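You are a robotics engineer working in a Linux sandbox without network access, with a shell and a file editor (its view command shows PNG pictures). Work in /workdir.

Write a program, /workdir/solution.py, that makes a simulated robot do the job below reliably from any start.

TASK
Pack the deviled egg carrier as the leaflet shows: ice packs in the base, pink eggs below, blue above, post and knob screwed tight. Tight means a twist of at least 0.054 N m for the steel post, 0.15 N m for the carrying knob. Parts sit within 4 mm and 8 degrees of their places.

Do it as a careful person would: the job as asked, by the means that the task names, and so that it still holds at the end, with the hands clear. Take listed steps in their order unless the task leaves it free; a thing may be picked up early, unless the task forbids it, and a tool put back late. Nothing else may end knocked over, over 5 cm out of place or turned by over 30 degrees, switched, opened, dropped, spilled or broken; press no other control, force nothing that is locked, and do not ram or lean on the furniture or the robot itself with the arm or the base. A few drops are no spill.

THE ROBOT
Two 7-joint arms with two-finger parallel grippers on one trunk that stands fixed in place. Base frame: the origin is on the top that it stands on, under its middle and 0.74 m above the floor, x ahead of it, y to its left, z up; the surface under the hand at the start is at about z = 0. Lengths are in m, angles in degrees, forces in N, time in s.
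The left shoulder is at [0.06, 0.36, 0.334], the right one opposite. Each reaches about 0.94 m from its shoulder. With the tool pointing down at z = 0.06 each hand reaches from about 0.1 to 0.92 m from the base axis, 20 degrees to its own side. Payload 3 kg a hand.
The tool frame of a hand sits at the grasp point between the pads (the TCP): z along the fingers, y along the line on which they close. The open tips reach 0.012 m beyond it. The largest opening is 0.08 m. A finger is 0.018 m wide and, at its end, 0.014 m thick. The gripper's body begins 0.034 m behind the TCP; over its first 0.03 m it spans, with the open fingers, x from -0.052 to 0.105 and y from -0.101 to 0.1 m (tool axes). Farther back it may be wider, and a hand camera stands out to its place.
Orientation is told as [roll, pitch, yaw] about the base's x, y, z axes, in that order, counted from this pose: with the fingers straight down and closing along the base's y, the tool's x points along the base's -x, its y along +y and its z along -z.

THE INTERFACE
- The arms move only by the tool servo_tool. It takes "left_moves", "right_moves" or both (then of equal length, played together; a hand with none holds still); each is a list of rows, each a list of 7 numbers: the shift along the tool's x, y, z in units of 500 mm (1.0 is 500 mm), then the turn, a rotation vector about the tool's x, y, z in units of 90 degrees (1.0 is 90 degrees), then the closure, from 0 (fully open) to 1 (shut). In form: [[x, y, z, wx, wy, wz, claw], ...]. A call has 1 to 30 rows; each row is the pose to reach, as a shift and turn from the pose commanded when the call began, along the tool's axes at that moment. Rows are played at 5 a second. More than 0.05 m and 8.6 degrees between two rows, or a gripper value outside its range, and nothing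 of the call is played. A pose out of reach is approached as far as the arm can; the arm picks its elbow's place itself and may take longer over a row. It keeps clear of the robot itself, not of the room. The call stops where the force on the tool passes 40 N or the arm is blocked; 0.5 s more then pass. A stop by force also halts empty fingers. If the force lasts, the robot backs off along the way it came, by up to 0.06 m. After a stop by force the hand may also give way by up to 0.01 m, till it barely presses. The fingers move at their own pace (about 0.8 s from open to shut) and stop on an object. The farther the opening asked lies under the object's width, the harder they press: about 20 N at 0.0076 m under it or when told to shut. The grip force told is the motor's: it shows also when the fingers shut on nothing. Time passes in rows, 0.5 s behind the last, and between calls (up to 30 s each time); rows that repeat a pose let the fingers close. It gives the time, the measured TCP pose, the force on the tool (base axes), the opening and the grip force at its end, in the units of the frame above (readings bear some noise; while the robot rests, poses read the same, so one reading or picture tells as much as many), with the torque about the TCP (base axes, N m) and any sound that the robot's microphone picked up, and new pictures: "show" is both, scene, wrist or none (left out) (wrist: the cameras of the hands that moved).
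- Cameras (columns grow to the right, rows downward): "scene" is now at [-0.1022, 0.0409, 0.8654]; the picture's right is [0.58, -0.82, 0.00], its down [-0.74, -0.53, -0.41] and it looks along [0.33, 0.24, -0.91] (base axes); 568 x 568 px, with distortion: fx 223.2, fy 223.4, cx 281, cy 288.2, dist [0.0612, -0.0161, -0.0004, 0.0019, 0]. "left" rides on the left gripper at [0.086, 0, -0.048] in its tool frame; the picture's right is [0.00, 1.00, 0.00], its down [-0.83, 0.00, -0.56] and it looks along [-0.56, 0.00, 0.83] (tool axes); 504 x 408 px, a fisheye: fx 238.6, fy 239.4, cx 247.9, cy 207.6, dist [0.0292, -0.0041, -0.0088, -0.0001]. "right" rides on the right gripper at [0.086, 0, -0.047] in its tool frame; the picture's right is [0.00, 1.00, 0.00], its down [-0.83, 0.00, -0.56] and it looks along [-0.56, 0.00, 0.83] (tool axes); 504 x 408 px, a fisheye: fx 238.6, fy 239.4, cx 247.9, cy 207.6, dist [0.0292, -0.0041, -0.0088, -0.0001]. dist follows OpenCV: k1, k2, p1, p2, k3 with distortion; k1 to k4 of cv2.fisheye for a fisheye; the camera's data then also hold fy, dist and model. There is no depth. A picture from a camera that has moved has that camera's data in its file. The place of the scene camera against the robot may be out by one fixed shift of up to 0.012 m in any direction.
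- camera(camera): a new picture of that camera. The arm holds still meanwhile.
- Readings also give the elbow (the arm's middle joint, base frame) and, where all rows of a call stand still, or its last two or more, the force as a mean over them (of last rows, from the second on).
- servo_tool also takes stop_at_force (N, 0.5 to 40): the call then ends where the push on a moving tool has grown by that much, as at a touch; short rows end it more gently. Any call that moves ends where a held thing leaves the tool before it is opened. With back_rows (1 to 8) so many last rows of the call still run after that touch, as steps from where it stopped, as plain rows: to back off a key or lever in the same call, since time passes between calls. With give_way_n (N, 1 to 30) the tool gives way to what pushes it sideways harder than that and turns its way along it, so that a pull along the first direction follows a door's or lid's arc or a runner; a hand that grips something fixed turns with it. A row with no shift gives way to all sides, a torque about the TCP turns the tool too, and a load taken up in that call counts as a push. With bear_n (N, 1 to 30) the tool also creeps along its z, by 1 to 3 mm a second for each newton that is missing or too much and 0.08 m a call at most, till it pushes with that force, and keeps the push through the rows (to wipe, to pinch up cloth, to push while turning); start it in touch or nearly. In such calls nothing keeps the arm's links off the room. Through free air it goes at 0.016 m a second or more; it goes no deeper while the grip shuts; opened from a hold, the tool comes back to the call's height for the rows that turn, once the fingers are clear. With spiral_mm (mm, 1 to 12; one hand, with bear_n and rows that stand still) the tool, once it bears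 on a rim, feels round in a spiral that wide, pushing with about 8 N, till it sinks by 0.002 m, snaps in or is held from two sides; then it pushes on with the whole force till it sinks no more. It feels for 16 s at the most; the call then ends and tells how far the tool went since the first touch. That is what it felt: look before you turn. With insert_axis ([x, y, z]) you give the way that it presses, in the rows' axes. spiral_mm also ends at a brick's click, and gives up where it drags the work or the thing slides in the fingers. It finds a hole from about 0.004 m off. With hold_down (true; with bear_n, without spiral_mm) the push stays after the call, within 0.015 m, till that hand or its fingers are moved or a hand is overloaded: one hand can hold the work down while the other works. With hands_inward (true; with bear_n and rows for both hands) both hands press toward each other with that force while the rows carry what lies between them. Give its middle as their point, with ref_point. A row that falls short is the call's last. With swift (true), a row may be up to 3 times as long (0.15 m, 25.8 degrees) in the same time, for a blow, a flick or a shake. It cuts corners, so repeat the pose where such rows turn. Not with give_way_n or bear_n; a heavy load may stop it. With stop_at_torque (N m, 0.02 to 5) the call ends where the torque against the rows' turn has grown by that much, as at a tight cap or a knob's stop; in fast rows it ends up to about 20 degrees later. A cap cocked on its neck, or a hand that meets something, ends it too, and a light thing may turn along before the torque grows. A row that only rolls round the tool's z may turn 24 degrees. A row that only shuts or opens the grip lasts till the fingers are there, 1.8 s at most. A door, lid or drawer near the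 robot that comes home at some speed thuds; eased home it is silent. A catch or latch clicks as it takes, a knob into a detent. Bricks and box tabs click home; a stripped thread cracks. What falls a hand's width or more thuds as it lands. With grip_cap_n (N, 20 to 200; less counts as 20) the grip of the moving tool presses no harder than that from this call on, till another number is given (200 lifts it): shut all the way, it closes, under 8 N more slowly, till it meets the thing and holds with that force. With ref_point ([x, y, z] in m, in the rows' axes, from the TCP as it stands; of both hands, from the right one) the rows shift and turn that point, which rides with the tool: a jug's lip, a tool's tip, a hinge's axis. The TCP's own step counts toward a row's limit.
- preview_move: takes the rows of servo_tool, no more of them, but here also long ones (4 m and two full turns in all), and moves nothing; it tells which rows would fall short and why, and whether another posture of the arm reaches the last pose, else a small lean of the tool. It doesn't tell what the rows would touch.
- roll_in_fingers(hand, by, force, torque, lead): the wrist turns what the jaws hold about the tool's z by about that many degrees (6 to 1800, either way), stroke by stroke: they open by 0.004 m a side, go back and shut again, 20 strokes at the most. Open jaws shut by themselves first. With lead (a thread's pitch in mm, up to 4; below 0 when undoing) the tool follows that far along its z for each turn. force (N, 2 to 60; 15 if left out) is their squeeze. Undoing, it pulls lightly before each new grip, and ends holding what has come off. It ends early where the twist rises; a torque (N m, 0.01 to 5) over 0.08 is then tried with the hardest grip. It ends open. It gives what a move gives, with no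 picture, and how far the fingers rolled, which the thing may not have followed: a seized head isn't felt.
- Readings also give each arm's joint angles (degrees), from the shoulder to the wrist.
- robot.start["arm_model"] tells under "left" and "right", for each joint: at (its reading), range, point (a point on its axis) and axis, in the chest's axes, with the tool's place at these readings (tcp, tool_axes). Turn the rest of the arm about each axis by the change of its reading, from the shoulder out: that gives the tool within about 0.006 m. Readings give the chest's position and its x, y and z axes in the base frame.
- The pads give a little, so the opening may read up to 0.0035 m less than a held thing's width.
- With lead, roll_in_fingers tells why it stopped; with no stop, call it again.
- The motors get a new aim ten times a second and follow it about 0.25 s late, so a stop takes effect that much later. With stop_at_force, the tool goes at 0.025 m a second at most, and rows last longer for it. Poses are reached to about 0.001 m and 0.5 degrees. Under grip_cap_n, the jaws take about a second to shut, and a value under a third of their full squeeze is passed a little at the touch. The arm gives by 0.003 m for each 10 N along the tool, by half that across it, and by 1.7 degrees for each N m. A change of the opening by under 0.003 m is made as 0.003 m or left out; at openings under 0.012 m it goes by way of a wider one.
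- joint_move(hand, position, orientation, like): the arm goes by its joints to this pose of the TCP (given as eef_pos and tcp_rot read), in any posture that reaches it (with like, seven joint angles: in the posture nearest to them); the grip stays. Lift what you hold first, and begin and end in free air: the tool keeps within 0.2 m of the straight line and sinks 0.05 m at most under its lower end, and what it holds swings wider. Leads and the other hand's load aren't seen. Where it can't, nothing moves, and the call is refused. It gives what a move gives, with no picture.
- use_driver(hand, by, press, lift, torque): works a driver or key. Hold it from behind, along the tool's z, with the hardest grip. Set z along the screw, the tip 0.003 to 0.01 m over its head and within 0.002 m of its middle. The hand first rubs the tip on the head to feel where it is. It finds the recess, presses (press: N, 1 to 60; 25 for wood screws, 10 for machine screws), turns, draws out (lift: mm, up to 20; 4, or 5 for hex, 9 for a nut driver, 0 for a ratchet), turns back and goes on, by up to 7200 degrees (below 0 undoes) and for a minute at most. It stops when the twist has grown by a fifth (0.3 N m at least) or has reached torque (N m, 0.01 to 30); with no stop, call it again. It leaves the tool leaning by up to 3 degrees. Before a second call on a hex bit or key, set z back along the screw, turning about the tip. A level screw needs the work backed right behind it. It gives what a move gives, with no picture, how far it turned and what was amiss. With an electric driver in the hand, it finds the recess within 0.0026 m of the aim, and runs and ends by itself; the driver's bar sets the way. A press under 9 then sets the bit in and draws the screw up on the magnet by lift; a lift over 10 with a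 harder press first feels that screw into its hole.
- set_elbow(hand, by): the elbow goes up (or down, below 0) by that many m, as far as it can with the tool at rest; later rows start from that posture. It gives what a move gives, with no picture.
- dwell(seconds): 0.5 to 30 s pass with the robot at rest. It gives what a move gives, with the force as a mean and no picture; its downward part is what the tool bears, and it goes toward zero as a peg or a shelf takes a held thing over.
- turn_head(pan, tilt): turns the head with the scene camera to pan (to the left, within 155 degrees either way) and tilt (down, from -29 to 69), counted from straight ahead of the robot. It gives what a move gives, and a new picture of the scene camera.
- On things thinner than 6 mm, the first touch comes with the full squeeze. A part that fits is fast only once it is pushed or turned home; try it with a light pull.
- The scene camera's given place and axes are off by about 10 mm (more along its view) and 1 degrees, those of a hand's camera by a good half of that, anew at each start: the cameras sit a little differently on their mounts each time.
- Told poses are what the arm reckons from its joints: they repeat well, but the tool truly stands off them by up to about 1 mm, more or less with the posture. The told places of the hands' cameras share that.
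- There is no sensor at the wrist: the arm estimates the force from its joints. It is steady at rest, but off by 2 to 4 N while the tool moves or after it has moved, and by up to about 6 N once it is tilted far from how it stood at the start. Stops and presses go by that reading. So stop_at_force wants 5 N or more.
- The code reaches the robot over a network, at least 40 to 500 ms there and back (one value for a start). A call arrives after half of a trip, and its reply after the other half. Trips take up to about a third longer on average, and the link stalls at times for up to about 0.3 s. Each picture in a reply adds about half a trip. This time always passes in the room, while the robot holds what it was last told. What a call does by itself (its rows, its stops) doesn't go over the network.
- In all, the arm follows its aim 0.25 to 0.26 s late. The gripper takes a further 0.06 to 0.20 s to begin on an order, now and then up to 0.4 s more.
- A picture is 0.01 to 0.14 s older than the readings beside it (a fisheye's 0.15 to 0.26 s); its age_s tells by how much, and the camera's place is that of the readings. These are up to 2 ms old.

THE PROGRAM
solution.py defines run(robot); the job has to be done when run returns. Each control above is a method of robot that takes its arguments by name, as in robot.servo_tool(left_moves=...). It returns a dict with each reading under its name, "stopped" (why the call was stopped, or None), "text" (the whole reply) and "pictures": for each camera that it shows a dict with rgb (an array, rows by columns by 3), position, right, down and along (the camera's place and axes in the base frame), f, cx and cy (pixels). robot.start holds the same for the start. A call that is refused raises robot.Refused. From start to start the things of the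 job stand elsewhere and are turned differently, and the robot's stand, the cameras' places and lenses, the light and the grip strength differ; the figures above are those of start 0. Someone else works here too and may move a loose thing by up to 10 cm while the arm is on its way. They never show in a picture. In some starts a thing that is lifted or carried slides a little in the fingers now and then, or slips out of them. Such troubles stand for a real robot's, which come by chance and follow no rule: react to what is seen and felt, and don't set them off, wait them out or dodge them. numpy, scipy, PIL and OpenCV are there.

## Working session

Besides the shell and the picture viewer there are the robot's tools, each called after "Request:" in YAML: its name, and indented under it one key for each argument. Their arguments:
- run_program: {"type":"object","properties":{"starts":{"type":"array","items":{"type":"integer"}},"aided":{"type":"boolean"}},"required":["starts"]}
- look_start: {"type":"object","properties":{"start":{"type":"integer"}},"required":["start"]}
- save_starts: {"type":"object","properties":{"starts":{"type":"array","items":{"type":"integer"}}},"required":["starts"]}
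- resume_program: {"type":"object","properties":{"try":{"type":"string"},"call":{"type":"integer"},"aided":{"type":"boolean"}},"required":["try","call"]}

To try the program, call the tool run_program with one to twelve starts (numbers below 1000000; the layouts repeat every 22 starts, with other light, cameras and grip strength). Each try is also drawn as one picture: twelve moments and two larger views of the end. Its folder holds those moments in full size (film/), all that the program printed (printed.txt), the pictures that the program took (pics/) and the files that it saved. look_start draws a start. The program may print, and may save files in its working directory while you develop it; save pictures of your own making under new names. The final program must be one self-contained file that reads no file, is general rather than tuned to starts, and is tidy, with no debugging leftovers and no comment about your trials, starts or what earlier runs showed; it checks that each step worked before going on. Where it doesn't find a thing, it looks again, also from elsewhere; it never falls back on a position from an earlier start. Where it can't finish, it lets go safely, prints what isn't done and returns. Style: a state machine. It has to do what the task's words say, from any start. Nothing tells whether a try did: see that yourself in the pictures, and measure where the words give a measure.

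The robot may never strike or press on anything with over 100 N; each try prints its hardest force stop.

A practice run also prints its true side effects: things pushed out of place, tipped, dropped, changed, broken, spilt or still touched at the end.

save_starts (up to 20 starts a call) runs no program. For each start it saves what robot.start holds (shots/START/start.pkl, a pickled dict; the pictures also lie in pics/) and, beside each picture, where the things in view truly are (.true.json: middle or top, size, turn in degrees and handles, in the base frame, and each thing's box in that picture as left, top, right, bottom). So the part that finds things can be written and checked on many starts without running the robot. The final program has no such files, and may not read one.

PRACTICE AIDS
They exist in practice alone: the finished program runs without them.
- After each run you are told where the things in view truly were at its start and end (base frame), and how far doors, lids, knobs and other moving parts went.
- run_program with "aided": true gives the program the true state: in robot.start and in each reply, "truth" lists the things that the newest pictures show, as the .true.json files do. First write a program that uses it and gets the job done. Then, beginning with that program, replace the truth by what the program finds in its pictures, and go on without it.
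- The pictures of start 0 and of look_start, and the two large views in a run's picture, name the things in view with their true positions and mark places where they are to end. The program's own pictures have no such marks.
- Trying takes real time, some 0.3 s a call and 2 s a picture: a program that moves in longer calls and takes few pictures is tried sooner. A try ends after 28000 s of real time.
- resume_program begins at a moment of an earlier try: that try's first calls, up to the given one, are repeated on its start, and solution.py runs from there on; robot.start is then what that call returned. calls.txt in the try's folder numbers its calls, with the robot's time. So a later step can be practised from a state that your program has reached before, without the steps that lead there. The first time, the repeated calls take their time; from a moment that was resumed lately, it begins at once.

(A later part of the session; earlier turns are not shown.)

View /workdir/runs/061_start1227/film.png

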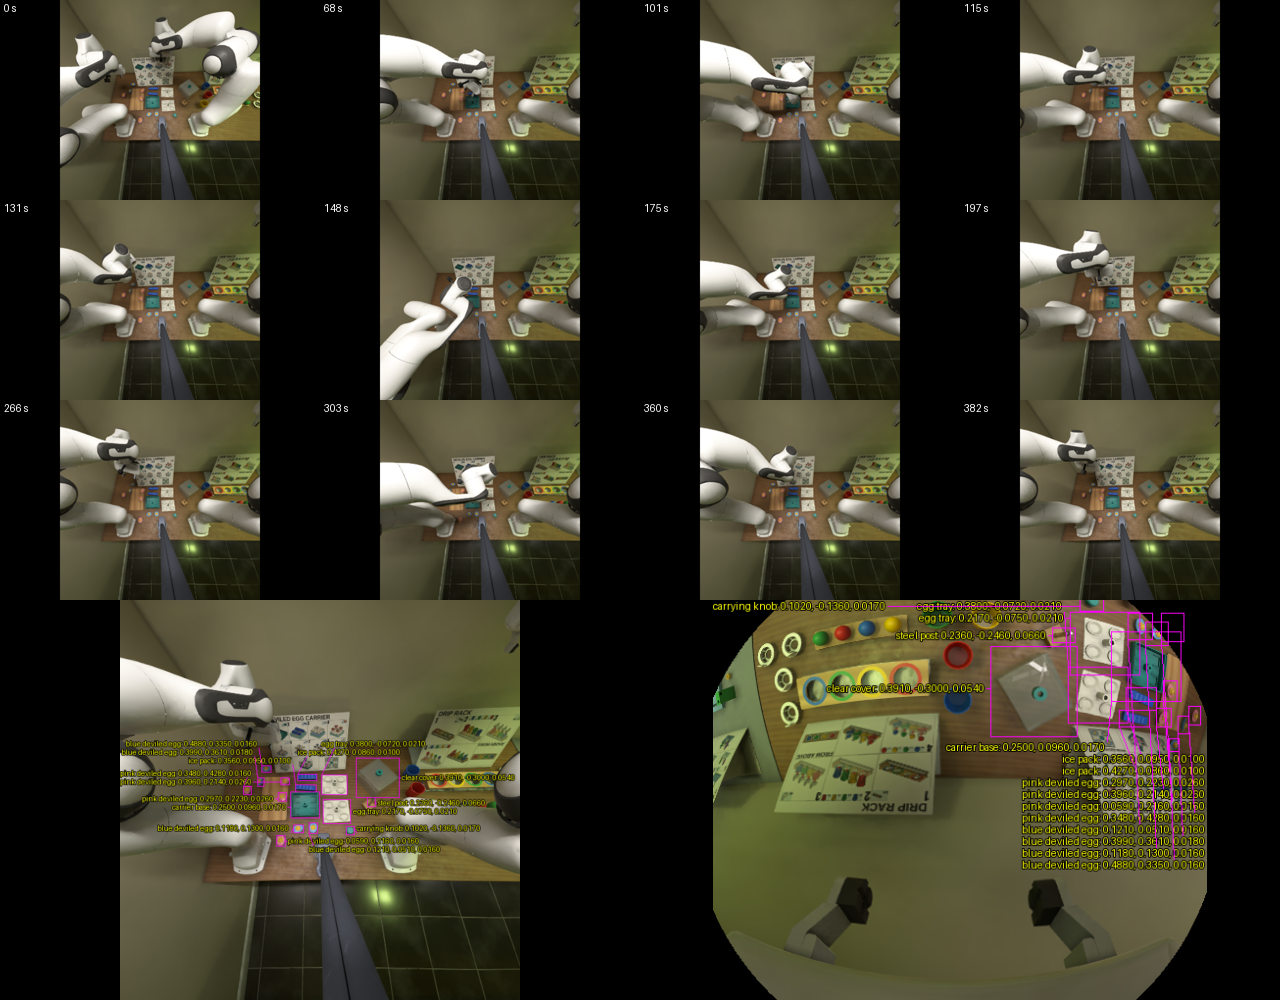

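View /workdir/runs/061_start1151/film.png

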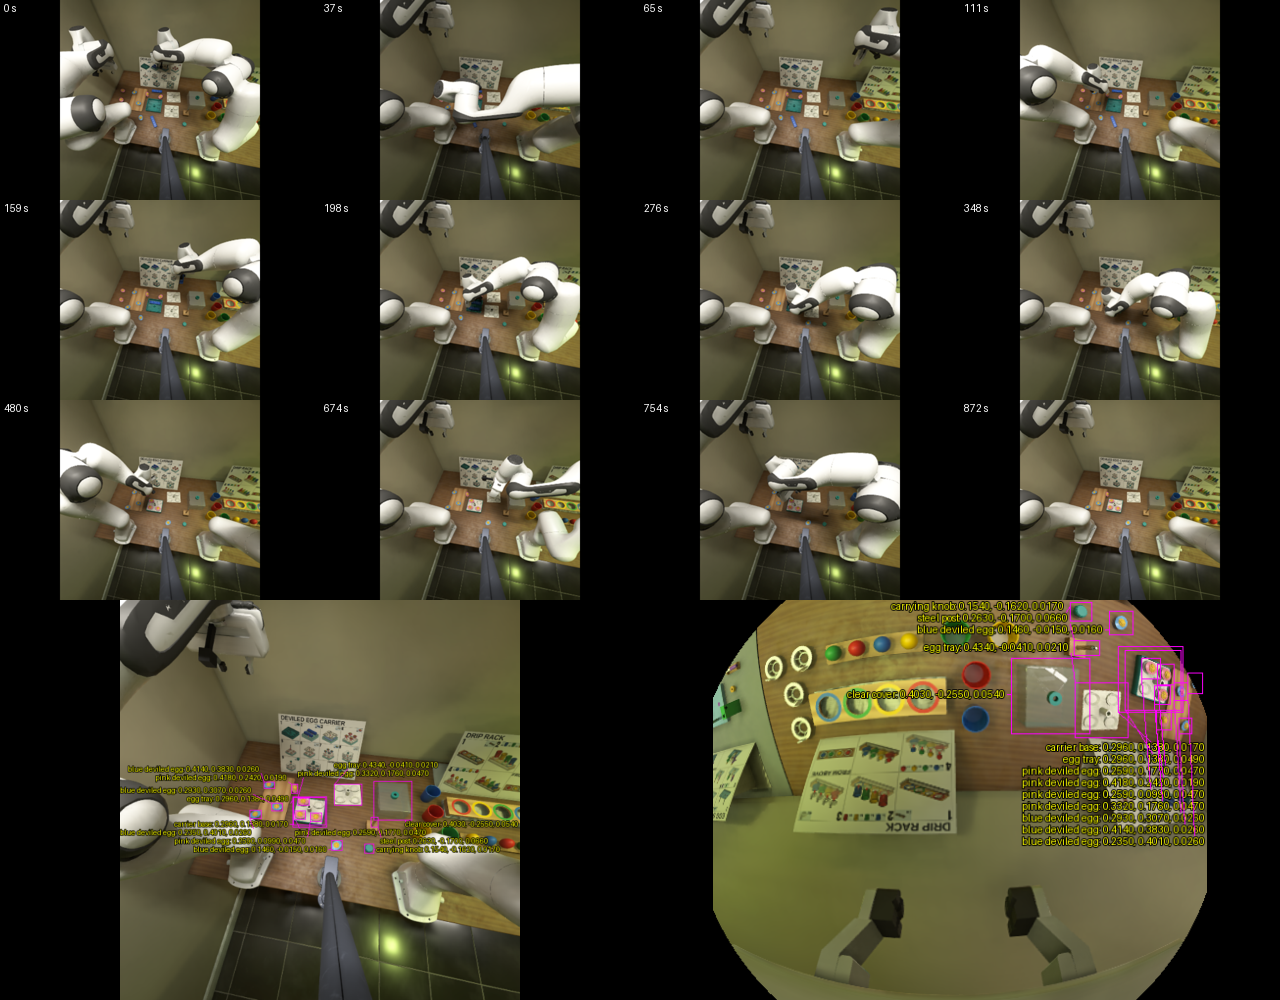

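```bash
cd /workdir; cat src/a_arm.py src/b_room.py src/f_rig.py
```

```text
"""Packs the deviled egg carrier: ice packs, lower tray, pink eggs, post, upper tray, blue eggs, cover, knob.

Lengths are in metres and angles in degrees unless a name says otherwise. Poses are 4 x 4 matrices in the base frame.
"""
import contextlib
import heapq
import itertools
from dataclasses import dataclass, replace
from functools import cached_property

import cv2
import numpy as np
from scipy.optimize import least_squares
from scipy.sparse.csgraph import dijkstra
from scipy.spatial.distance import cdist
from scipy.spatial.transform import Rotation

HANDS = ('left', 'right')
OTHER = {'left': 'right', 'right': 'left'}


# ---------------------------------------------------------------------------------------------------------------------
# Poses
# ---------------------------------------------------------------------------------------------------------------------

def spin(axis, radians):
    """Rotation matrices about one coordinate axis, for any array of angles."""
    cos, sin = np.cos(radians), np.sin(radians)
    a, b = (axis + 1) % 3, (axis + 2) % 3
    out = np.zeros(np.shape(radians) + (3, 3))
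    out[..., axis, axis] = 1
    out[..., a, a] = out[..., b, b] = cos
    out[..., a, b], out[..., b, a] = -sin, sin
    return out


def pose(x=0., y=0., z=0., yaw=0., pitch=0., roll=0.):
    out = np.eye(4)
    out[:3, :3] = spin(2, np.radians(yaw)) @ spin(1, np.radians(pitch)) @ spin(0, np.radians(roll))
    out[:3, 3] = x, y, z
    return out


SAME = np.eye(4)
HALF_TURN = pose(yaw=180)
DOWN = np.diag([-1., 1., -1., 1.])


def shifted(frame, by):
    out = frame.copy()
    out[..., :3, 3] += by
    return out


def carried(frame, points):
    return points @ np.swapaxes(frame[..., :3, :3], -1, -2) + frame[..., None, :3, 3]


def yaw_of(frame):
    return float(np.degrees(np.arctan2(frame[1, 0], frame[0, 0])))


def tilt_of(frame):
    return float(np.degrees(np.arccos(min(1., abs(frame[2, 2])))))


def wrapped(angle, period=360.):
    return (angle + period / 2) % period - period / 2


def apart(a, b):
    return float(np.hypot(*(a[:2, 3] - b[:2, 3])))


def turn_between(a, b):
    return float(np.degrees(Rotation.from_matrix(a[:3, :3].T @ b[:3, :3]).magnitude()))


def between(a, b, shares):
    """Poses on the straight way from a to b."""
    shares = np.asarray(shares, float)[:, None]
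    turn = Rotation.from_matrix(a[:3, :3].T @ b[:3, :3]).as_rotvec()
    out = np.tile(np.eye(4), (len(shares), 1, 1))
    out[:, :3, :3] = a[:3, :3] @ Rotation.from_rotvec(shares * turn).as_matrix()
    out[:, :3, 3] = a[:3, 3] + shares * (b[:3, 3] - a[:3, 3])
    return out


# ---------------------------------------------------------------------------------------------------------------------
# The arms: kinematics and shape
# ---------------------------------------------------------------------------------------------------------------------

SHOULDER = {'left': np.array([.06, .36, .334]), 'right': np.array([.06, -.36, .334])}
JOINT_SIGN = {'left': np.array([-1., 1, -1, 1, -1, 1, -1]), 'right': np.ones(7)}
JOINT_LOW = np.array([-164., -99, -164, 6, -164, -33, -209])
JOINT_HIGH = np.array([164., 99, 164, 174, 164, 179, 119])
JOINT_SPARE = np.array([10., 6, 10, 3, 5, 4, 14])
LINK = np.array([[0, 0, 0], [0, 0, 0], [0, 0, .316], [.0825, 0, 0], [-.0825, 0, .384], [0, 0, 0], [-.088, 0, 0]])
TOOL_LENGTH = .207


def link_frames(hand, joints):
    """Frames of the seven links and of the tool, for any array of postures."""
    angles = np.radians(np.asarray(joints, float) * JOINT_SIGN[hand])
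    frames = np.zeros(angles.shape[:-1] + (8, 4, 4))
    frames[..., 3, 3] = 1
    axes, place = np.eye(3), SHOULDER[hand]
    for j in range(7):
        place = place + axes @ LINK[j]
        axes = axes @ spin(1 if j % 2 else 2, angles[..., j])
        frames[..., j, :3, :3], frames[..., j, :3, 3] = axes, place
    frames[..., 7, :3, :3], frames[..., 7, :3, 3] = axes, place + axes[..., 2] * TOOL_LENGTH
    return frames


def tool_at(hand, joints):
    return link_frames(hand, joints)[..., 7, :, :]


def postures(hand, tool, last_joint=None):
    """All postures that reach a tool pose with room to the joint limits, in closed form over the last joint."""
    if last_joint is None:
        last_joint = np.arange(JOINT_LOW[6] + JOINT_SPARE[6], JOINT_HIGH[6] - JOINT_SPARE[6], 3.)
    a7 = np.radians(last_joint * JOINT_SIGN[hand][6])
    wrist_axes = tool[:3, :3] @ spin(2, -a7)
    reach = tool[:3, 3] - tool[:3, 2] * TOOL_LENGTH - wrist_axes @ LINK[6] - SHOULDER[hand]
    upper, fore = np.linalg.norm(LINK[2] + LINK[3]), np.linalg.norm(LINK[4])
    bend = np.arctan2(LINK[3, 0], LINK[2, 2]) + np.arctan2(LINK[3, 0], LINK[4, 2])
    found = []
    with np.errstate(invalid='ignore'):
        a4 = np.pi + bend - np.arccos((upper ** 2 + fore ** 2 - (reach ** 2).sum(1)) / (2 * upper * fore))
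        in_fore = (LINK[2] + LINK[3]) @ spin(1, a4) + LINK[4]
        in_wrist = np.einsum('nji,nj->ni', wrist_axes, reach)
        side = np.sign(in_fore[:, 0])
        for flip in (1, -1):
            a6 = (np.arctan2(-in_wrist[:, 0], in_wrist[:, 2])
                  + flip * np.arccos(in_fore[:, 2] / np.hypot(in_wrist[:, 0], in_wrist[:, 2])))
            turned = np.einsum('nij,nj->ni', spin(1, a6), in_wrist)
            a5 = np.arctan2(-turned[:, 1] * side, turned[:, 0] * side)
            axes = wrist_axes @ spin(1, -a6) @ spin(2, -a5) @ spin(1, -a4)
            for lean in (1, -1):
                a1 = np.arctan2(lean * axes[:, 1, 2], lean * axes[:, 0, 2])
                a2 = lean * np.arccos(np.clip(axes[:, 2, 2], -1, 1))
                a3 = np.arctan2(lean * axes[:, 2, 1], -lean * axes[:, 2, 0])
                found.append(np.stack([a1, a2, a3, a4, a5, a6, a7], 1))
        joints = np.degrees(np.vstack(found)) * JOINT_SIGN[hand]
        joints[:, 5] = (joints[:, 5] + 90) % 360 - 90
        return joints[((joints >= JOINT_LOW + JOINT_SPARE) & (joints <= JOINT_HIGH - JOINT_SPARE)).all(1)]


def strain(joints):
    """How awkward postures are: 0 for an upright, unwound arm that is far from its limits."""
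    joints = np.asarray(joints)
    room = np.minimum(joints - JOINT_LOW, JOINT_HIGH - joints) / JOINT_SPARE
    return ((np.abs(joints[..., 2]) + np.abs(joints[..., 4])) / 100 + np.abs(joints[..., 6]) / 600
            + (np.clip(2.5 - room, 0, None) ** 2).sum(-1) / 4)


def balls(start, end, count, radius):
    return np.column_stack([np.linspace(start, end, count), np.full(count, radius)])


LINK_BALLS = {
    0: balls((0, -.05, -.06), (0, -.05, -.06), 1, .06),
    1: np.vstack([balls((0, -.075, 0), (0, .075, 0), 3, .06), balls((0, 0, .07), (0, 0, .19), 3, .06)]),
    2: np.vstack([balls((0, 0, -.09), (0, 0, -.04), 2, .06), balls((.04, .04, -.025), (.0825, .07, 0), 2, .062)]),
    3: np.vstack([balls((0, 0, 0), (0, -.07, 0), 2, .062), balls((-.05, -.035, .035), (-.0825, 0, .11), 3, .06)]),
    4: np.vstack([balls((0, 0, -.22), (0, .04, -.17), 2, .056), balls((0, .075, -.13), (0, .09, -.06), 3, .036),
                  balls((0, .02, 0), (0, .082, 0), 2, .053)]),
    5: np.vstack([balls((-.04, 0, 0), (-.088, 0, .02), 2, .053), balls((-.088, 0, -.04), (-.088, 0, 0), 2, .05)]),
}
HAND_BALLS = np.vstack([
    balls((-.009, -.09, -.047), (-.009, .09, -.047), 13, .012),
    balls((.009, -.09, -.047), (.009, .09, -.047), 13, .012),
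    balls((0, -.073, -.072), (0, .073, -.072), 7, .031), balls((0, -.073, -.098), (0, .073, -.098), 5, .031),
    balls((-.04, -.007, -.056), (-.04, .007, -.056), 2, .013), balls((-.035, 0, -.075), (.05, 0, -.09), 4, .02),
    balls((.085, 0, -.062), (.097, 0, -.068), 2, .017), balls((.075, 0, -.085), (.095, 0, -.085), 2, .018),
    balls((0, 0, -.135), (0, 0, -.135), 1, .046), balls((0, -.072, -.135), (0, .072, -.135), 5, .026)])
TRUNK_BALLS = np.vstack([balls((0, 0, .1), (-.1, 0, .87), 16, .035), balls((-.1, 0, .88), (-.1, 0, .88), 1, .07)]
                        + [balls((.06, y, .06), (.06, y, .12), 2, .075) for y in (-.36, .36)]
                        + [balls((.06, y, .17), (.06, y, .26), 4, .06) for y in (-.36, .36)])


def finger_balls(opening):
    one = np.vstack([balls((-.003, .007, .005), (.003, .007, .005), 2, .0072),
                     balls((-.003, .007, -.005), (.003, .007, -.005), 2, .0072),
                     balls((0, .011, -.014), (0, .017, -.026), 2, .0105)]) + (0, opening / 2, 0, 0)
    return np.vstack([one, one * (1, -1, 1, 1)])


def placed_balls(frame, shape):
    centres = carried(frame, shape[..., :3])
    return np.concatenate([centres, np.broadcast_to(shape[..., 3:], centres.shape[:-1] + (1,))], -1)


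def arm_balls(hand, frames, links=tuple(LINK_BALLS)):
    """Balls that fill an arm's links. The left arm is the mirror image of the right one."""
    mirror = (1, JOINT_SIGN[hand][0], 1, 1)
    return np.concatenate([placed_balls(frames[..., link, :, :], LINK_BALLS[link] * mirror) for link in links], -2)


def whole_arm(hand, joints):
    frames = link_frames(hand, joints)
    return np.vstack([arm_balls(hand, frames), placed_balls(frames[7], np.vstack([HAND_BALLS, finger_balls(.08)]))])


def ball_gap(these, those):
    """For each set of moving balls, the least gap to one set of fixed balls."""
    gaps = (cdist(these[..., :3].reshape(-1, 3), those[:, :3]) - those[:, 3]).min(1).reshape(these.shape[:-1])
    return (gaps - these[..., 3]).min(-1)


# ---------------------------------------------------------------------------------------------------------------------
# Free room and ways through it
# ---------------------------------------------------------------------------------------------------------------------

FAR_ENOUGH = .04
ARM_MARGIN = .025
HAND_MARGIN = .003
WALL_MARGIN = .006
TRUNK_MARGIN = .012
TRAVEL_MARGIN = .02
LOAD_TILT = 40.


def box(frame, half_x, half_y, top, corner=0., slope=0.):
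    """An upright box that stands on the table, with rounded corners and a top that may rise along its x."""
    return [frame[0, 3], frame[1, 3], np.radians(yaw_of(frame)), half_x, half_y, corner, top, slope]


ROBOT_FEET = [box(pose(0, 0), .075, .045, .12, .02), box(pose(.02, .36), .115, .1, .022, .03),
              box(pose(.02, -.36), .115, .1, .022, .03)]


def plan_distance(points, boxes):
    """Signed distance in plan view between points and boxes, pair by pair, and each point's x along its box."""
    dx, dy = points[..., 0] - boxes[..., 0], points[..., 1] - boxes[..., 1]
    cos, sin = np.cos(boxes[..., 2]), np.sin(boxes[..., 2])
    along = dx * cos + dy * sin
    qx = np.abs(along) - boxes[..., 3] + boxes[..., 5]
    qy = np.abs(dy * cos - dx * sin) - boxes[..., 4] + boxes[..., 5]
    return np.hypot(qx.clip(0), qy.clip(0)) + np.maximum(qx, qy).clip(None, 0) - boxes[..., 5], along


def box_gap(spheres, boxes):
    """For each set of balls, the least gap to any box, counted up to FAR_ENOUGH."""
    flat = spheres.reshape(-1, 4)
    gaps = np.full(len(flat), FAR_ENOUGH)
    tops = boxes[:, 6] + boxes[:, 7] * boxes[:, 3]
    low = np.flatnonzero(flat[:, 2] - flat[:, 3] < tops.max() + FAR_ENOUGH)
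    reach = flat[low, 3:] + FAR_ENOUGH
    near = cdist(flat[low, :2], boxes[:, :2]) < np.hypot(boxes[:, 3], boxes[:, 4]) + reach
    ball, which = np.nonzero(near & (flat[low, 2:3] - reach < tops))
    points, boxes = flat[low[ball]], boxes[which]
    side, along = plan_distance(points, boxes)
    above = (points[:, 2] - boxes[:, 6] - boxes[:, 7] * along) / np.hypot(1, boxes[:, 7])
    distance = np.hypot(side.clip(0), above.clip(0)) + np.maximum(side, above).clip(None, 0)
    np.minimum.at(gaps, low[ball], distance - points[:, 3])
    return gaps.reshape(spheres.shape[:-1]).min(-1)


def first_of(options):
    return next((option for option in options if option), None)


def hand_shape(opening):
    return np.vstack([HAND_BALLS + (0, 0, 0, HAND_MARGIN), finger_balls(opening)])


class Space:
    """The room that one arm has between the table, the walls, things on the table and the rest of the robot."""

    def __init__(self, hand, walls, boxes, other_joints=None, opening=.08, load=None, load_up=None):
        self.hand, self.walls, self.load_up = hand, walls, load_up
        self.boxes = np.array(ROBOT_FEET + list(boxes))
        self.other = None if other_joints is None else whole_arm(OTHER[hand], other_joints) + (0, 0, 0, .03)
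        self.tool_shape = np.vstack([hand_shape(opening)] + ([] if load is None else [load]))

    def room_gap(self, spheres):
        to_walls = (self.walls - WALL_MARGIN - spheres[..., :2]).min(-1)
        to_room = (np.minimum(to_walls, spheres[..., 2]) - spheres[..., 3]).min(-1)
        gap = np.minimum(to_room, box_gap(spheres, self.boxes))
        return gap if self.other is None else np.minimum(gap, ball_gap(spheres, self.other))

    def tool_gap(self, tools, shapes=None):
        spheres = placed_balls(tools, self.tool_shape if shapes is None else shapes)
        return np.minimum(self.room_gap(spheres), ball_gap(spheres, TRUNK_BALLS) - TRUNK_MARGIN)

    def arm_gap(self, frames):
        links = self.room_gap(arm_balls(self.hand, frames, (1, 2, 3, 4, 5)) + (0, 0, 0, ARM_MARGIN))
        trunk = ball_gap(arm_balls(self.hand, frames, (2, 3, 4, 5)), TRUNK_BALLS)
        upper = arm_balls(self.hand, frames, (0, 1))[..., None, :, :]
        outer = np.concatenate([arm_balls(self.hand, frames, (4, 5)) + (0, 0, 0, ARM_MARGIN),
                                placed_balls(frames[..., 7, :, :], self.tool_shape[::2])], -2)[..., None, :]
        own = (np.linalg.norm(outer[..., :3] - upper[..., :3], axis=-1) - outer[..., 3] - upper[..., 3]).min((-1, -2))
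        return np.minimum(links, np.minimum(trunk, own))

    def gap(self, joints):
        frames = link_frames(self.hand, joints)
        return np.minimum(self.tool_gap(frames[..., 7, :, :]), self.arm_gap(frames))

    def free_postures(self, tool, margin=0., count=40):
        """The least strained postures at a tool pose whose links keep clear, best first."""
        options = postures(self.hand, tool)
        options = options[np.argsort(strain(options))]
        options = options[::len(options) // count + 1]
        return options[self.arm_gap(link_frames(self.hand, options)) > margin] if len(options) else options

    def route(self, start, goal, tries=120, headroom=np.inf):
        """Postures that lead from start to goal through free room, with the tool no higher than some way over both."""
        ends = np.array([start, goal])
        tools, end_gaps, end_tilt = tool_at(self.hand, ends), self.gap(ends), self.load_tilt(ends).max()

        def passable(joints):
            eased = (end_gaps - .002 + .0006 * cdist(joints, ends, 'chebyshev')).min(1)
            return ((self.gap(joints) > np.minimum(eased, TRAVEL_MARGIN))
                    & (self.load_tilt(joints) < end_tilt + LOAD_TILT)
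                    & (tool_at(self.hand, joints)[:, 2, 3] < tools[:, 2, 3].max() + headroom))

        def open_line(a, b):
            line = np.linspace(a, b, int(np.abs(b - a) @ (1, 1, .7, .8, .4, .4, .2) / 2.5) + 3)
            return passable(line[2::5]).all() and passable(line).all()

        if open_line(start, goal):
            return [goal]
        escapes = [(0, 0, rise) for rise in (.04, .09, .15, .22, .32)] + [(-.05, 0, .04), (0, -.05, .02)]
        shares = (.3, .5, .7)
        stops = [(shifted(tool, by), end) for tool, end in zip(tools, ends) for by in escapes]
        stops += [(shifted(tool, (0, 0, rise)), start + share * (goal - start))
                  for tool, share in zip(between(*tools, shares), shares) for rise in (.01, .04, .09, .15)]
        stops = [nearest_posture(self.hand, tool, like) for tool, like in stops]
        nodes = np.array([start, goal] + [joints for joints in stops if joints is not None])
        nodes = np.vstack([ends, nodes[2:][passable(nodes)[2:]]])
        dice = np.random.default_rng(0)
        for spread in (0, 15, 35, 25):
            if spread:
                pairs, share = dice.choice(nodes, (2, 150)), dice.random((150, 1))
                extra = pairs[0] * share + pairs[1] * (1 - share) + dice.normal(0, spread, (150, 7))
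                extra = extra.clip(JOINT_LOW + JOINT_SPARE, JOINT_HIGH - JOINT_SPARE)
                nodes = np.vstack([nodes, extra[passable(extra)][:30]])
            way = lazy_search(nodes, open_line, tries)
            if way is not None:
                return way
        return None

    def low_route(self, start, goal):
        """A route on which a load is carried no higher than it has to be, or None."""
        headrooms = (.045, .095, np.inf) if self.load_up is not None else (np.inf,)
        return first_of(self.route(start, goal, 500, headroom) for headroom in headrooms)

    def load_tilt(self, joints):
        if self.load_up is None:
            return np.zeros(len(joints))
        return np.degrees(np.arccos((tool_at(self.hand, joints)[:, 2, :3] @ self.load_up).clip(-1, 1)))


def nearest_posture(hand, tool, like, within=75.):
    """The posture at a tool pose that is most like a given one, or None if there is only a quite different one."""
    last = (like[6] + np.arange(-45, 45.1, 1.)).clip(JOINT_LOW[6] + JOINT_SPARE[6], JOINT_HIGH[6] - JOINT_SPARE[6])
    options = postures(hand, tool, last)
    options = options[np.abs(options - like).max(1, initial=0) < within]
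    return options[np.argmin(((options - like) ** 2).sum(1))] if len(options) else None


def lazy_search(nodes, open_line, tries):
    """The quickest chain from node 0 to node 1, where a link is only tested once the best chain needs it."""
    cost = cdist(nodes, nodes, 'chebyshev') + .2 * cdist(nodes, nodes) + 40
    cost[0, 1] = cost[1, 0] = 0
    tested = set()
    for _ in range(tries):
        before = dijkstra(cost, indices=1, return_predecessors=True)[1]
        if before[0] < 0:
            return None
        chain = [0]
        while chain[-1] != 1:
            chain.append(before[chain[-1]])
        for a, b in zip(chain, chain[1:]):
            if (a, b) not in tested and not open_line(nodes[a], nodes[b]):
                cost[a, b] = cost[b, a] = 0
                break
            tested.add((a, b))
        else:
            return list(nodes[chain[1:]])
    return None


# ---------------------------------------------------------------------------------------------------------------------
# The robot's controls
# ---------------------------------------------------------------------------------------------------------------------

FULL_OPENING = .08
TOUCH = 7.
LIGHT_GRIP = .35
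LEFT_THE_TOOL = 'left the tool'


class Trouble(Exception):
    """A step did not go as planned."""


class Setback(Trouble):
    """Trouble that leaves no doubt about where the things are."""


class Rig:
    """The robot's controls in terms of poses, and its latest readings."""

    def __init__(self, robot):
        self.robot, self.state = robot, dict(robot.start)
        self.cameras = {name: Camera() for name in HANDS + ('scene',)}
        self.asked = {hand: self.opening(hand) for hand in HANDS}
        self.mounts = {}
        for hand in HANDS:
            picture, frame = robot.start['pictures'][hand], np.eye(4)
            frame[:3] = np.array([picture[key] for key in ('right', 'down', 'along', 'position')]).T
            self.mounts[hand] = np.linalg.inv(self.tool(hand)) @ frame

    def call(self, name, **arguments):
        try:
            reply = getattr(self.robot, name)(**arguments)
        except self.robot.Refused as refusal:
            raise Setback(f'{name} was refused: {refusal}') from refusal
        self.state.update(reply)
        return reply

    def tool(self, hand):
        roll, pitch, yaw = self.state[hand + '_tcp_rot']
        return pose(*self.state[hand + '_eef_pos'], yaw, pitch, roll) @ DOWN

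    def joints(self, hand):
        return np.array(self.state[hand + '_joint angles'], float)

    def opening(self, hand):
        return float(self.state[hand + '_gripper_width'])

    def grip_force(self, hand):
        return float(self.state[hand + '_grip_force'])

    def pinching(self, hand):
        """Whether the fingers press on something. A light grip shows only in some of the readings."""
        for _ in range(6):
            if self.grip_force(hand) >= LIGHT_GRIP:
                return self.opening(hand) > .005
            self.call('dwell', seconds=.5)
        return False

    def move(self, hand, name, arguments):
        """Makes a move, and takes it up again if a light grip was mistaken for a lost one. Tells why it was stopped."""
        for _ in range(5):
            stopped = self.call(name, **arguments())['stopped']
            if not (stopped and LEFT_THE_TOOL in stopped and self.pinching(hand)):
                break
        return stopped

    def view_of(self, name, picture):
        parts = [TRUNK_BALLS]
        for hand in HANDS:
            if hand == name:
                parts += [arm_balls(hand, link_frames(hand, self.joints(hand)), (0, 1, 2, 3)),
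                          placed_balls(self.tool(hand), finger_balls(self.opening(hand))) - (0, 0, 0, .005)]
            else:
                parts.append(whole_arm(hand, self.joints(hand)))
        return View(picture, self.cameras[name], np.vstack(parts) + (0, 0, 0, .008))

    def look(self, name):
        return self.view_of(name, self.call('camera', camera=name)['pictures'][name])

    def aim(self, hand, target, heading, lean, distance):
        """The tool pose at which the hand's camera looks at a point."""
        tool = pose(yaw=heading) @ DOWN @ pose(pitch=lean)
        return shifted(tool, target - (tool @ self.mounts[hand] @ (0, 0, distance, 1))[:3])

    def swing(self, hand, goal, splits=3):
        """Goes straight in joint space, in pieces so short that the arm has no cause to seek a way of its own."""
        start = self.joints(hand)
        track = tool_at(hand, np.linspace(start, goal, 13))[:, :3, 3]
        bow = np.linalg.norm(track - np.linspace(track[0], track[-1], 13), axis=1).max()
        if not splits or (bow < .12 and track[:, 2].min() > track[[0, -1], 2].min() - .03):
            tool = tool_at(hand, goal) @ DOWN
            angles = Rotation.from_matrix(tool[:3, :3]).as_euler('xyz', True)
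            try:
                stopped = self.move(hand, 'joint_move', lambda: dict(
                    hand=hand, position=tool[:3, 3].tolist(), orientation=angles.tolist(), like=goal.tolist()))
            except Setback:
                if not splits:
                    raise
            else:
                if stopped:
                    raise Trouble(f'the {hand} arm was stopped on its way: {stopped}')
                return
        self.swing(hand, (start + goal) / 2, splits - 1)
        self.swing(hand, goal, splits - 1)

    def glide(self, hand, tool):
        """Goes a short way through free air, if it can in the posture that the arm has."""
        joints = nearest_posture(hand, tool, self.joints(hand), 45)
        if joints is not None:
            with contextlib.suppress(Setback):
                return self.swing(hand, joints, splits=0)
        self.slide(hand, [tool], stop_at_force=2 * TOUCH)

    def rows(self, hand, goals, step):
        start = last = self.tool(hand)
        rows = []
        for goal, length in zip(goals, np.broadcast_to(step, len(goals))):
            count = int(max(np.linalg.norm((goal - last)[:3, 3]) / length, turn_between(last, goal) / 7)) + 1
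            for move in np.linalg.inv(start) @ between(last, goal, np.arange(1, count + 1) / count):
                turn = Rotation.from_matrix(move[:3, :3]).as_rotvec()
                rows.append([*(move[:3, 3] / .5).tolist(), *(turn * 2 / np.pi).tolist(),
                             1 - self.asked[hand] / FULL_OPENING])
            last = goal
        return rows

    def slide(self, hand, goals, step=.015, **options):
        """Moves the tool straight from pose to pose, in rows of some length. Tells why it was stopped, if it was."""
        return self.move(hand, 'servo_tool', lambda: {hand + '_moves': self.rows(hand, goals, step), **options})

    def set_opening(self, hand, opening, **options):
        self.asked[hand] = float(np.clip(opening, 0, FULL_OPENING))
        self.call('servo_tool', **{hand + '_moves': self.rows(hand, [self.tool(hand)], 1.)}, **options)
```

```bash
cd /workdir; cat src/g_table.py; cat src/d_parts.py
```

```text
# ---------------------------------------------------------------------------------------------------------------------
# What is known about the table
# ---------------------------------------------------------------------------------------------------------------------

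STOCK = {BASE: 1, TRAY: 2, COVER: 1, PACK: 2, KNOB: 1, BOARD: 1, PINK: 4, BLUE: 4, BLOCK: 1}
PARTS = (PACK, TRAY, PINK, BLUE, COVER, KNOB)
POST_IN_BLOCK = pose(z=.004)
RAISED = .003


@dataclass(eq=False)
class Thing:
    kind: Kind
    frame: np.ndarray
    home: bool = False  # whether it is known to sit right, or to be tight


class Table:
    """The walls, the things that lie loose, and the stack: the carrier's base with all that is packed on it."""

    def __init__(self, walls):
        self.walls = walls
        self.stands, self.clutter, self.loose, self.stack = [], [], [], []
        self.mishandled = set()  # the kinds of which one may have been dropped

    @property
    def base(self):
        return self.stack[0]

    @property
    def top(self):
        return [thing for thing in self.stack if thing.kind in (BASE, TRAY, COVER)][-1]

    def things(self, without=()):
        return [thing for thing in self.loose + self.stack if thing not in without]

    def lying(self, kind):
        return [thing for thing in self.loose if thing.kind is kind]

    def boxes(self, without=()):
        filled = [each for thing in self.things(without) for each in boxes_of(thing.kind, thing.frame)]
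        return self.stands + self.clutter + filled

    def note(self, thing, frame, alone=False):
        """Takes note of a thing's new pose and gives the change. The stack moves as one, or from that part upward."""
        change = frame @ np.linalg.inv(thing.frame)
        for each in self.stack[self.stack.index(thing) * alone:] if thing in self.stack else [thing]:
            each.frame = change @ each.frame
        return change

    def level_at(self, frame):
        """The height of what a small thing stands on: the board or the table."""
        boards = [boxes_of(BOARD, board.frame)[0] for board in self.lying(BOARD)]
        return max([0.] + [each[6] for each in boards if plan_distance(frame[:3, 3], np.array(each))[0] < 0])


def level(frame, height=None):
    return pose(frame[0, 3], frame[1, 3], frame[2, 3] if height is None else height, yaw_of(frame))


def fills(thing, points):
    """Which points lie in a thing or at its surface."""
    own = carried(np.linalg.inv(thing.frame), points)
    return np.any([(plan_distance(own, np.array([0, 0, 0, half_x, half_y, corner]))[0] < .002)
                   & (own[..., 2] > -.002) & (own[..., 2] < top + .002)
                   for half_x, half_y, top, corner in thing.kind.tiers], 0)


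def hidden_by(things):
    """A test of which points a view cannot see for the things in front of them."""
    def hidden(view, points):
        lines = points[:, None] + np.linspace(0, 1, 50)[:, None] ** 1.5 * (view.place - points)[:, None]
        out = np.zeros(len(points), bool)
        for thing in things:
            if np.linalg.norm(lines - thing.frame[:3, 3], axis=-1).min() < .15:
                inside = fills(thing, lines)
                out |= inside.any(1) & ~inside[:, 0]
        return out
    return hidden


def sighted(thing, views, table, doubt=FLAT, pivot=SAME, turns=(SAME,), least=.35):
    """A thing's pose as some views show it, or None if it is not where it is thought to be, turned in one of some ways.

    The doubt and the turns are counted along the axes of a pivot, which is a pose in the thing's frame.
    """
    fall, hidden = fall_of(thing.kind, thing.frame), hidden_by(table.things([thing]))
    pivot = fall.ground if fall and pivot is SAME else pivot
    back = np.linalg.inv(pivot)
    pieces = [(carried(back, points), look, roughness) for points, look, roughness in (fall or thing.kind).outlines]
    trials = [fit(pieces, thing.frame @ pivot @ turn, views, doubt, hidden=hidden) for turn in turns]
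    frame, agreement, count = max(trials, key=lambda trial: trial[1])
    return frame @ back if agreement > least and count > 10 else None


def find_stack(views, table):
    """Finds the partly packed carrier again by its topmost broad part, where it was or nearby. Tells if it did."""
    top = table.top
    was, middle = top.frame, top.frame[:3, 3]
    xs, ys = (np.arange(each - .25, each + .25, CELL) for each in middle[:2])
    guesses = [guess @ pose(yaw=yaw) for guess, _ in candidates(top.kind, views, xs, ys, 3, middle[2])
               for yaw in (range(0, 180, 15) if top.kind is COVER else (0,))]
    best, most = was, .35
    for guess in [was] + guesses:
        table.note(top, pose(*guess[:3, 3], yaw_of(was) + wrapped(yaw_of(guess) - yaw_of(was), 180)))
        hidden = hidden_by([thing for thing in table.stack if thing is not top])
        frame, agreement, count = fit(top.kind.outlines, top.frame, views_of(views, guess), FLAT, hidden=hidden)
        if agreement > most and count > 30:
            best, most = frame, agreement + .1 * (guess is was)
    table.note(top, best)
    return best is not was


def find_fallen(kind, views, table, xs, ys):
    """A thing that has fallen onto others, so that it lies higher or leans, or that has toppled; or None."""
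    solid = [thing for thing in table.things() if thing.kind is not BASE]
    taken, middle = np.array(ROBOT_FEET + table.stands), np.array([[0, 0, kind.tiers[0][2] / 2]])

    def new(frame):
        point = carried(frame, middle)
        return (point[0, 2] > .004 and apart(frame, table.base.frame) < SPREAD
                and plan_distance(point, taken)[0].min() > 0 and not any(fills(thing, point)[0] for thing in solid))

    highest = table.top.frame[2, 3] + table.top.kind.tiers[0][2] + .02
    trials = [pin_dropped(kind, guess, views) for floor in np.arange(0, highest, .017)
              for guess, _ in candidates(kind, views, xs, ys, STOCK[kind] + 3, floor) if new(guess)]
    frame, agreement = max([(None, 0.)] + [trial for trial in trials if new(trial[0])], key=lambda trial: trial[1])
    return Thing(kind, frame) if agreement > (.38 if kind is PACK else .45) else None


def settled(thing, views, table):
    """A thing's pose, set flat on what it stands on unless it clearly leans, is toppled or lies on something else."""
    kind, views = thing.kind, views_of(views, thing.frame)
    if kind in table.mishandled and toppled(frame := pin_dropped(kind, level(thing.frame), views)[0]):
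        return frame
    if kind in EGGS:
        flat = level(thing.frame, table.level_at(thing.frame))
        return thing.frame if tilt_of(thing.frame) > 18 else fit(kind.outlines, flat, views, FLAT)[0]
    free = fit(kind.outlines, thing.frame, views, freedom(kind), (8, 6, 5, 3, 2, 2))[0]
    return free if free[2, 3] > RAISED else thing.frame


def find_post(block, views, table, xs, ys):
    """The post stands in its block, unless it may have been dropped and is seen lying by its way to the carrier."""
    standing, base, hidden = block.frame @ POST_IN_BLOCK, table.base.frame, hidden_by(table.things())
    post = Thing(POST, standing)
    if POST not in table.mishandled:
        return post
    if fit(POST.outlines, standing, views_of(views, standing), FLAT / 10, hidden=hidden)[1] < .38:
        taken, best = np.array(ROBOT_FEET + table.boxes(table.lying(BOARD))), .24
        for guess, score in candidates(ROD, views, xs, ys, 90):
            if apart(standing, guess) + apart(guess, base) < apart(standing, base) + .25:
                lying, shaft = pin_lying_post(guess, views)
                if shaft * score > best and plan_distance(lying[:3] @ (0, 0, .06, 1), taken)[0].min() > .005:
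                    post.frame, best = lying, shaft * score
    return post


def take_stock(views, table):
    """Finds all that is not yet packed, and what else is in the way. Gives the kinds of which some are missing."""
    xs, ys = np.arange(-.05, table.walls[0], CELL), np.arange(-.55, table.walls[1], CELL)
    table.stands, table.clutter, table.loose = find_stands(views, table.walls), [], []
    missing = [BASE] if table.stack and not find_stack(views, table) else []
    post_is_loose = not any(thing.kind is POST for thing in table.stack)
    for kind, count in STOCK.items():
        count -= sum(thing.kind is kind for thing in table.stack)
        taken = ROBOT_FEET + (table.stands if kind is BOARD else table.boxes(table.lying(BOARD)))
        frames = find(kind, views, xs, ys, count, taken, *table.stack[:1]) if count else []
        found = [Thing(kind, frame) for frame in frames]
        (table.stack if kind is BASE else table.loose).extend(found)
        if kind in PARTS and table.stack:
            for thing in found:
                thing.frame = settled(thing, views, table)
            while len(found) < count and (fallen := find_fallen(kind, views, table, xs, ys)):
                table.mishandled.add(kind)
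                found.append(fallen)
                table.loose.append(fallen)
        if len(found) < count and (kind not in (BOARD, BLOCK) or post_is_loose):
            missing.append(kind)
    if post_is_loose and table.stack:
        table.loose += [find_post(block, views, table, xs, ys) for block in table.lying(BLOCK)]
    table.clutter = find_clutter(views, table.walls, ROBOT_FEET + table.boxes())
    return missing


# ---------------------------------------------------------------------------------------------------------------------
# The things on the table. Each has its origin in the middle of its underside, with x along its length.
# ---------------------------------------------------------------------------------------------------------------------

def slab(half_x, half_y, corner, *heights):
    """The corner points of a rounded rectangle, at each of some heights."""
    turns = np.radians([quarter + part for quarter in range(0, 360, 90) for part in np.linspace(.1, 89.9, 7)])
    ring = np.column_stack([np.cos(turns), np.sin(turns)])
    ring = ring * corner + np.sign(ring) * (half_x - corner, half_y - corner)
    return np.vstack([np.column_stack([ring, np.full(len(ring), height)]) for height in heights])


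def drum(radius, *heights):
    return slab(radius, radius, radius, *heights)


@dataclass(frozen=True, eq=False)
class Kind:
    name: str
    tiers: tuple     # what it fills, as boxes: half length, half width, top, corner radius
    outlines: tuple  # how it looks, as convex pieces: points, look, roughness
    mark: tuple      # how it shows from above: height, half length, half width, corner radius, band width, look
    turns: int = 2   # how often it is the same in a full turn; 0 if it is round


def egg_kind(colour, look):
    profile = (.45, 0), (.75, .006), (.97, .013), (1, .017)
    white = [drum(share, height) * (.027, .0205, 1) for share, height in profile]
    yolk = [drum(1, .018, .022) * (.0145, .0125, 1), drum(.008, .029)]
    return Kind(f'{colour} egg', ((.027, .0205, .018, .02), (.014, .013, .031, .013)),
                ((np.vstack(white), look, 0), (np.vstack(yolk), 'yolk wood', .0015)),
                (.021, .024, .024, .024, .011, colour))


BASE = Kind('base', ((.075, .067, .034, .005),),
            ((np.vstack([slab(.0737, .0659, .0055, 0), slab(.0747, .0666, .0055, .034)]), 'cool', 0),),
            (.017, .075, .067, .005, .03, 'teal blue'))
PACK = Kind('ice pack', ((.057, .015, .02, .004),),
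            ((np.vstack([slab(.0528, .0108, .001, 0), slab(.0566, .0146, .0047, .004, .0185),
                         slab(.0551, .0131, .003, .02)]), 'navy blue', 0),), (.012, .057, .016, .004, .02, 'navy'))
TRAY = Kind('tray', ((.071, .063, .009, .005), (.011, .011, .042, .011)),
            ((slab(.0706, .0626, .0047, 0, .004), 'white', 0), (drum(.0065, .0425), 'dark', 0)),
            (.003, .071, .063, .005, .03, 'white'))
PINK, BLUE = egg_kind('pink', 'pink'), egg_kind('blue', 'blue teal')
POST = Kind('post', ((.006, .006, .123, .006),), ((drum(.006, .008, .109), 'dark', 0),), (), 0)
POST_STEPS = np.array([0, .008, .109, .123])  # where its two unlike threads begin and end
ROD = Kind('lying post', (), ((carried(pose(z=.006, pitch=90), drum(.0055, -.08, .08)), 'cool', 0),),
           (.006, .058, .007, .003, .02, 'cool'))
COVER = Kind('cover', ((.079, .071, .093, .004), (.017, .017, .107, .017)),
             ((drum(.0168, .0925, .1075), 'teal blue', 0), (slab(.0777, .0698, .0046, 0, .092), 'white', .0008)),
             (.1, .018, .018, .018, .02, 'teal'))
KNOB = Kind('knob', ((.019, .019, .033, .019),),
            ((np.vstack([drum(.0183, .019, .03), drum(.0163, .033)]), 'teal blue', .0008),),
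            (.025, .02, .02, .02, .02, 'teal'), 0)
BLOCK = Kind('block', ((.025, .025, .034, .001),), ((slab(.025, .025, .001, .034), 'pale', 0),),
             (.034, .025, .025, .001, .017, 'pale'), 4)
BOARD = Kind('board', ((.135, .075, .01, .012),), ((slab(.135, .075, .012, .01), 'pale', .001),),
             (.01, .135, .075, .012, .03, 'pale'))
EGGS = (PINK, BLUE)


@dataclass(frozen=True, eq=False)
class Fall:
    """A way in which a dropped part comes to lie, and how it is got up again."""
    kind: Kind
    outlines: tuple   # how it looks then
    hold: np.ndarray  # the pose in it at which it is gripped
    lie: np.ndarray   # how that pose is turned against the table
    lefts: tuple      # pitches of the hold, the best first, from which it falls upright or less toppled when let go
    width: float      # its width in the grip

    @property
    def ground(self):
        """The pose in the part that is level, at its hold, while it lies so."""
        return self.hold @ self.lie.T

    def rest(self, pitch=None):
        """The part's pose as it touches the table with its hold over the origin."""
        turn = self.lie if pitch is None else pose(pitch=pitch)
        frame = pose(yaw=yaw_of(self.hold)) @ turn @ np.linalg.inv(self.hold)
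        points = np.vstack([piece[0] for piece in self.kind.outlines + self.outlines])
        return shifted(frame, (0, 0, -carried(frame, points)[:, 2].min()))


WHOLE_KNOB = KNOB.outlines + ((drum(.0115, 0, .019), 'teal blue', 0),)
FALLS = [Fall(KNOB, WHOLE_KNOB, pose(z=.025), pose(pitch=65), (0,), .0367),
         Fall(KNOB, WHOLE_KNOB, pose(z=.025), pose(pitch=90), (0, 10), .0367),
         Fall(KNOB, WHOLE_KNOB, pose(z=.025), pose(pitch=180), (95, 110), .0367),
         Fall(PACK, PACK.outlines, pose(-.035, z=.01), pose(roll=90), (60, 70), .0195),
         Fall(PACK, PACK.outlines, pose(-.035, z=.01), pose(roll=-90), (60, 70), .0195),
         Fall(PACK, PACK.outlines, pose(-.035, z=.01), pose(pitch=180), (60, 70, 77), .0293),
         Fall(POST, POST.outlines, pose(-.0085, z=.08), pose(pitch=90), (), .0113),
         *[Fall(egg, egg.outlines[:1], pose(z=.016, yaw=90), pose(pitch=141), (56, 66), .0537) for egg in EGGS]]
# Lines that are patterned on one face of a part and plain on the other, with the way that this face looks along z.
SIGNS = {PACK: (np.linspace((-.046, 0, .02), (.046, 0, .02), 47), 1),
         KNOB: (np.linspace((-.008, 0, 0), (.008, 0, 0), 11), -1)}


def toppled(frame):
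    return frame[2, 2] < np.cos(np.radians(44))


def fall_of(kind, frame):
    """The way of lying that is most like a toppled part's pose; None if it is not toppled."""
    falls = [fall for fall in FALLS if fall.kind is kind and toppled(frame)]
    return max(falls, key=lambda fall: fall.rest()[2, :3] @ frame[2, :3], default=None)


def boxes_of(kind, frame):
    """The boxes that a thing fills, grown by as much as its tilt needs."""
    lean = np.sin(np.radians(tilt_of(frame))) if frame[2, 2] > 0 else 1.
    return [box(shifted(frame, frame[:3, 2] * top / 2), half_x + lean * top / 2, half_y + lean * top / 2,
                frame[2, 3] + top * frame[2, 2].clip(0) + lean * half_y, corner)
            for half_x, half_y, top, corner in kind.tiers]
```

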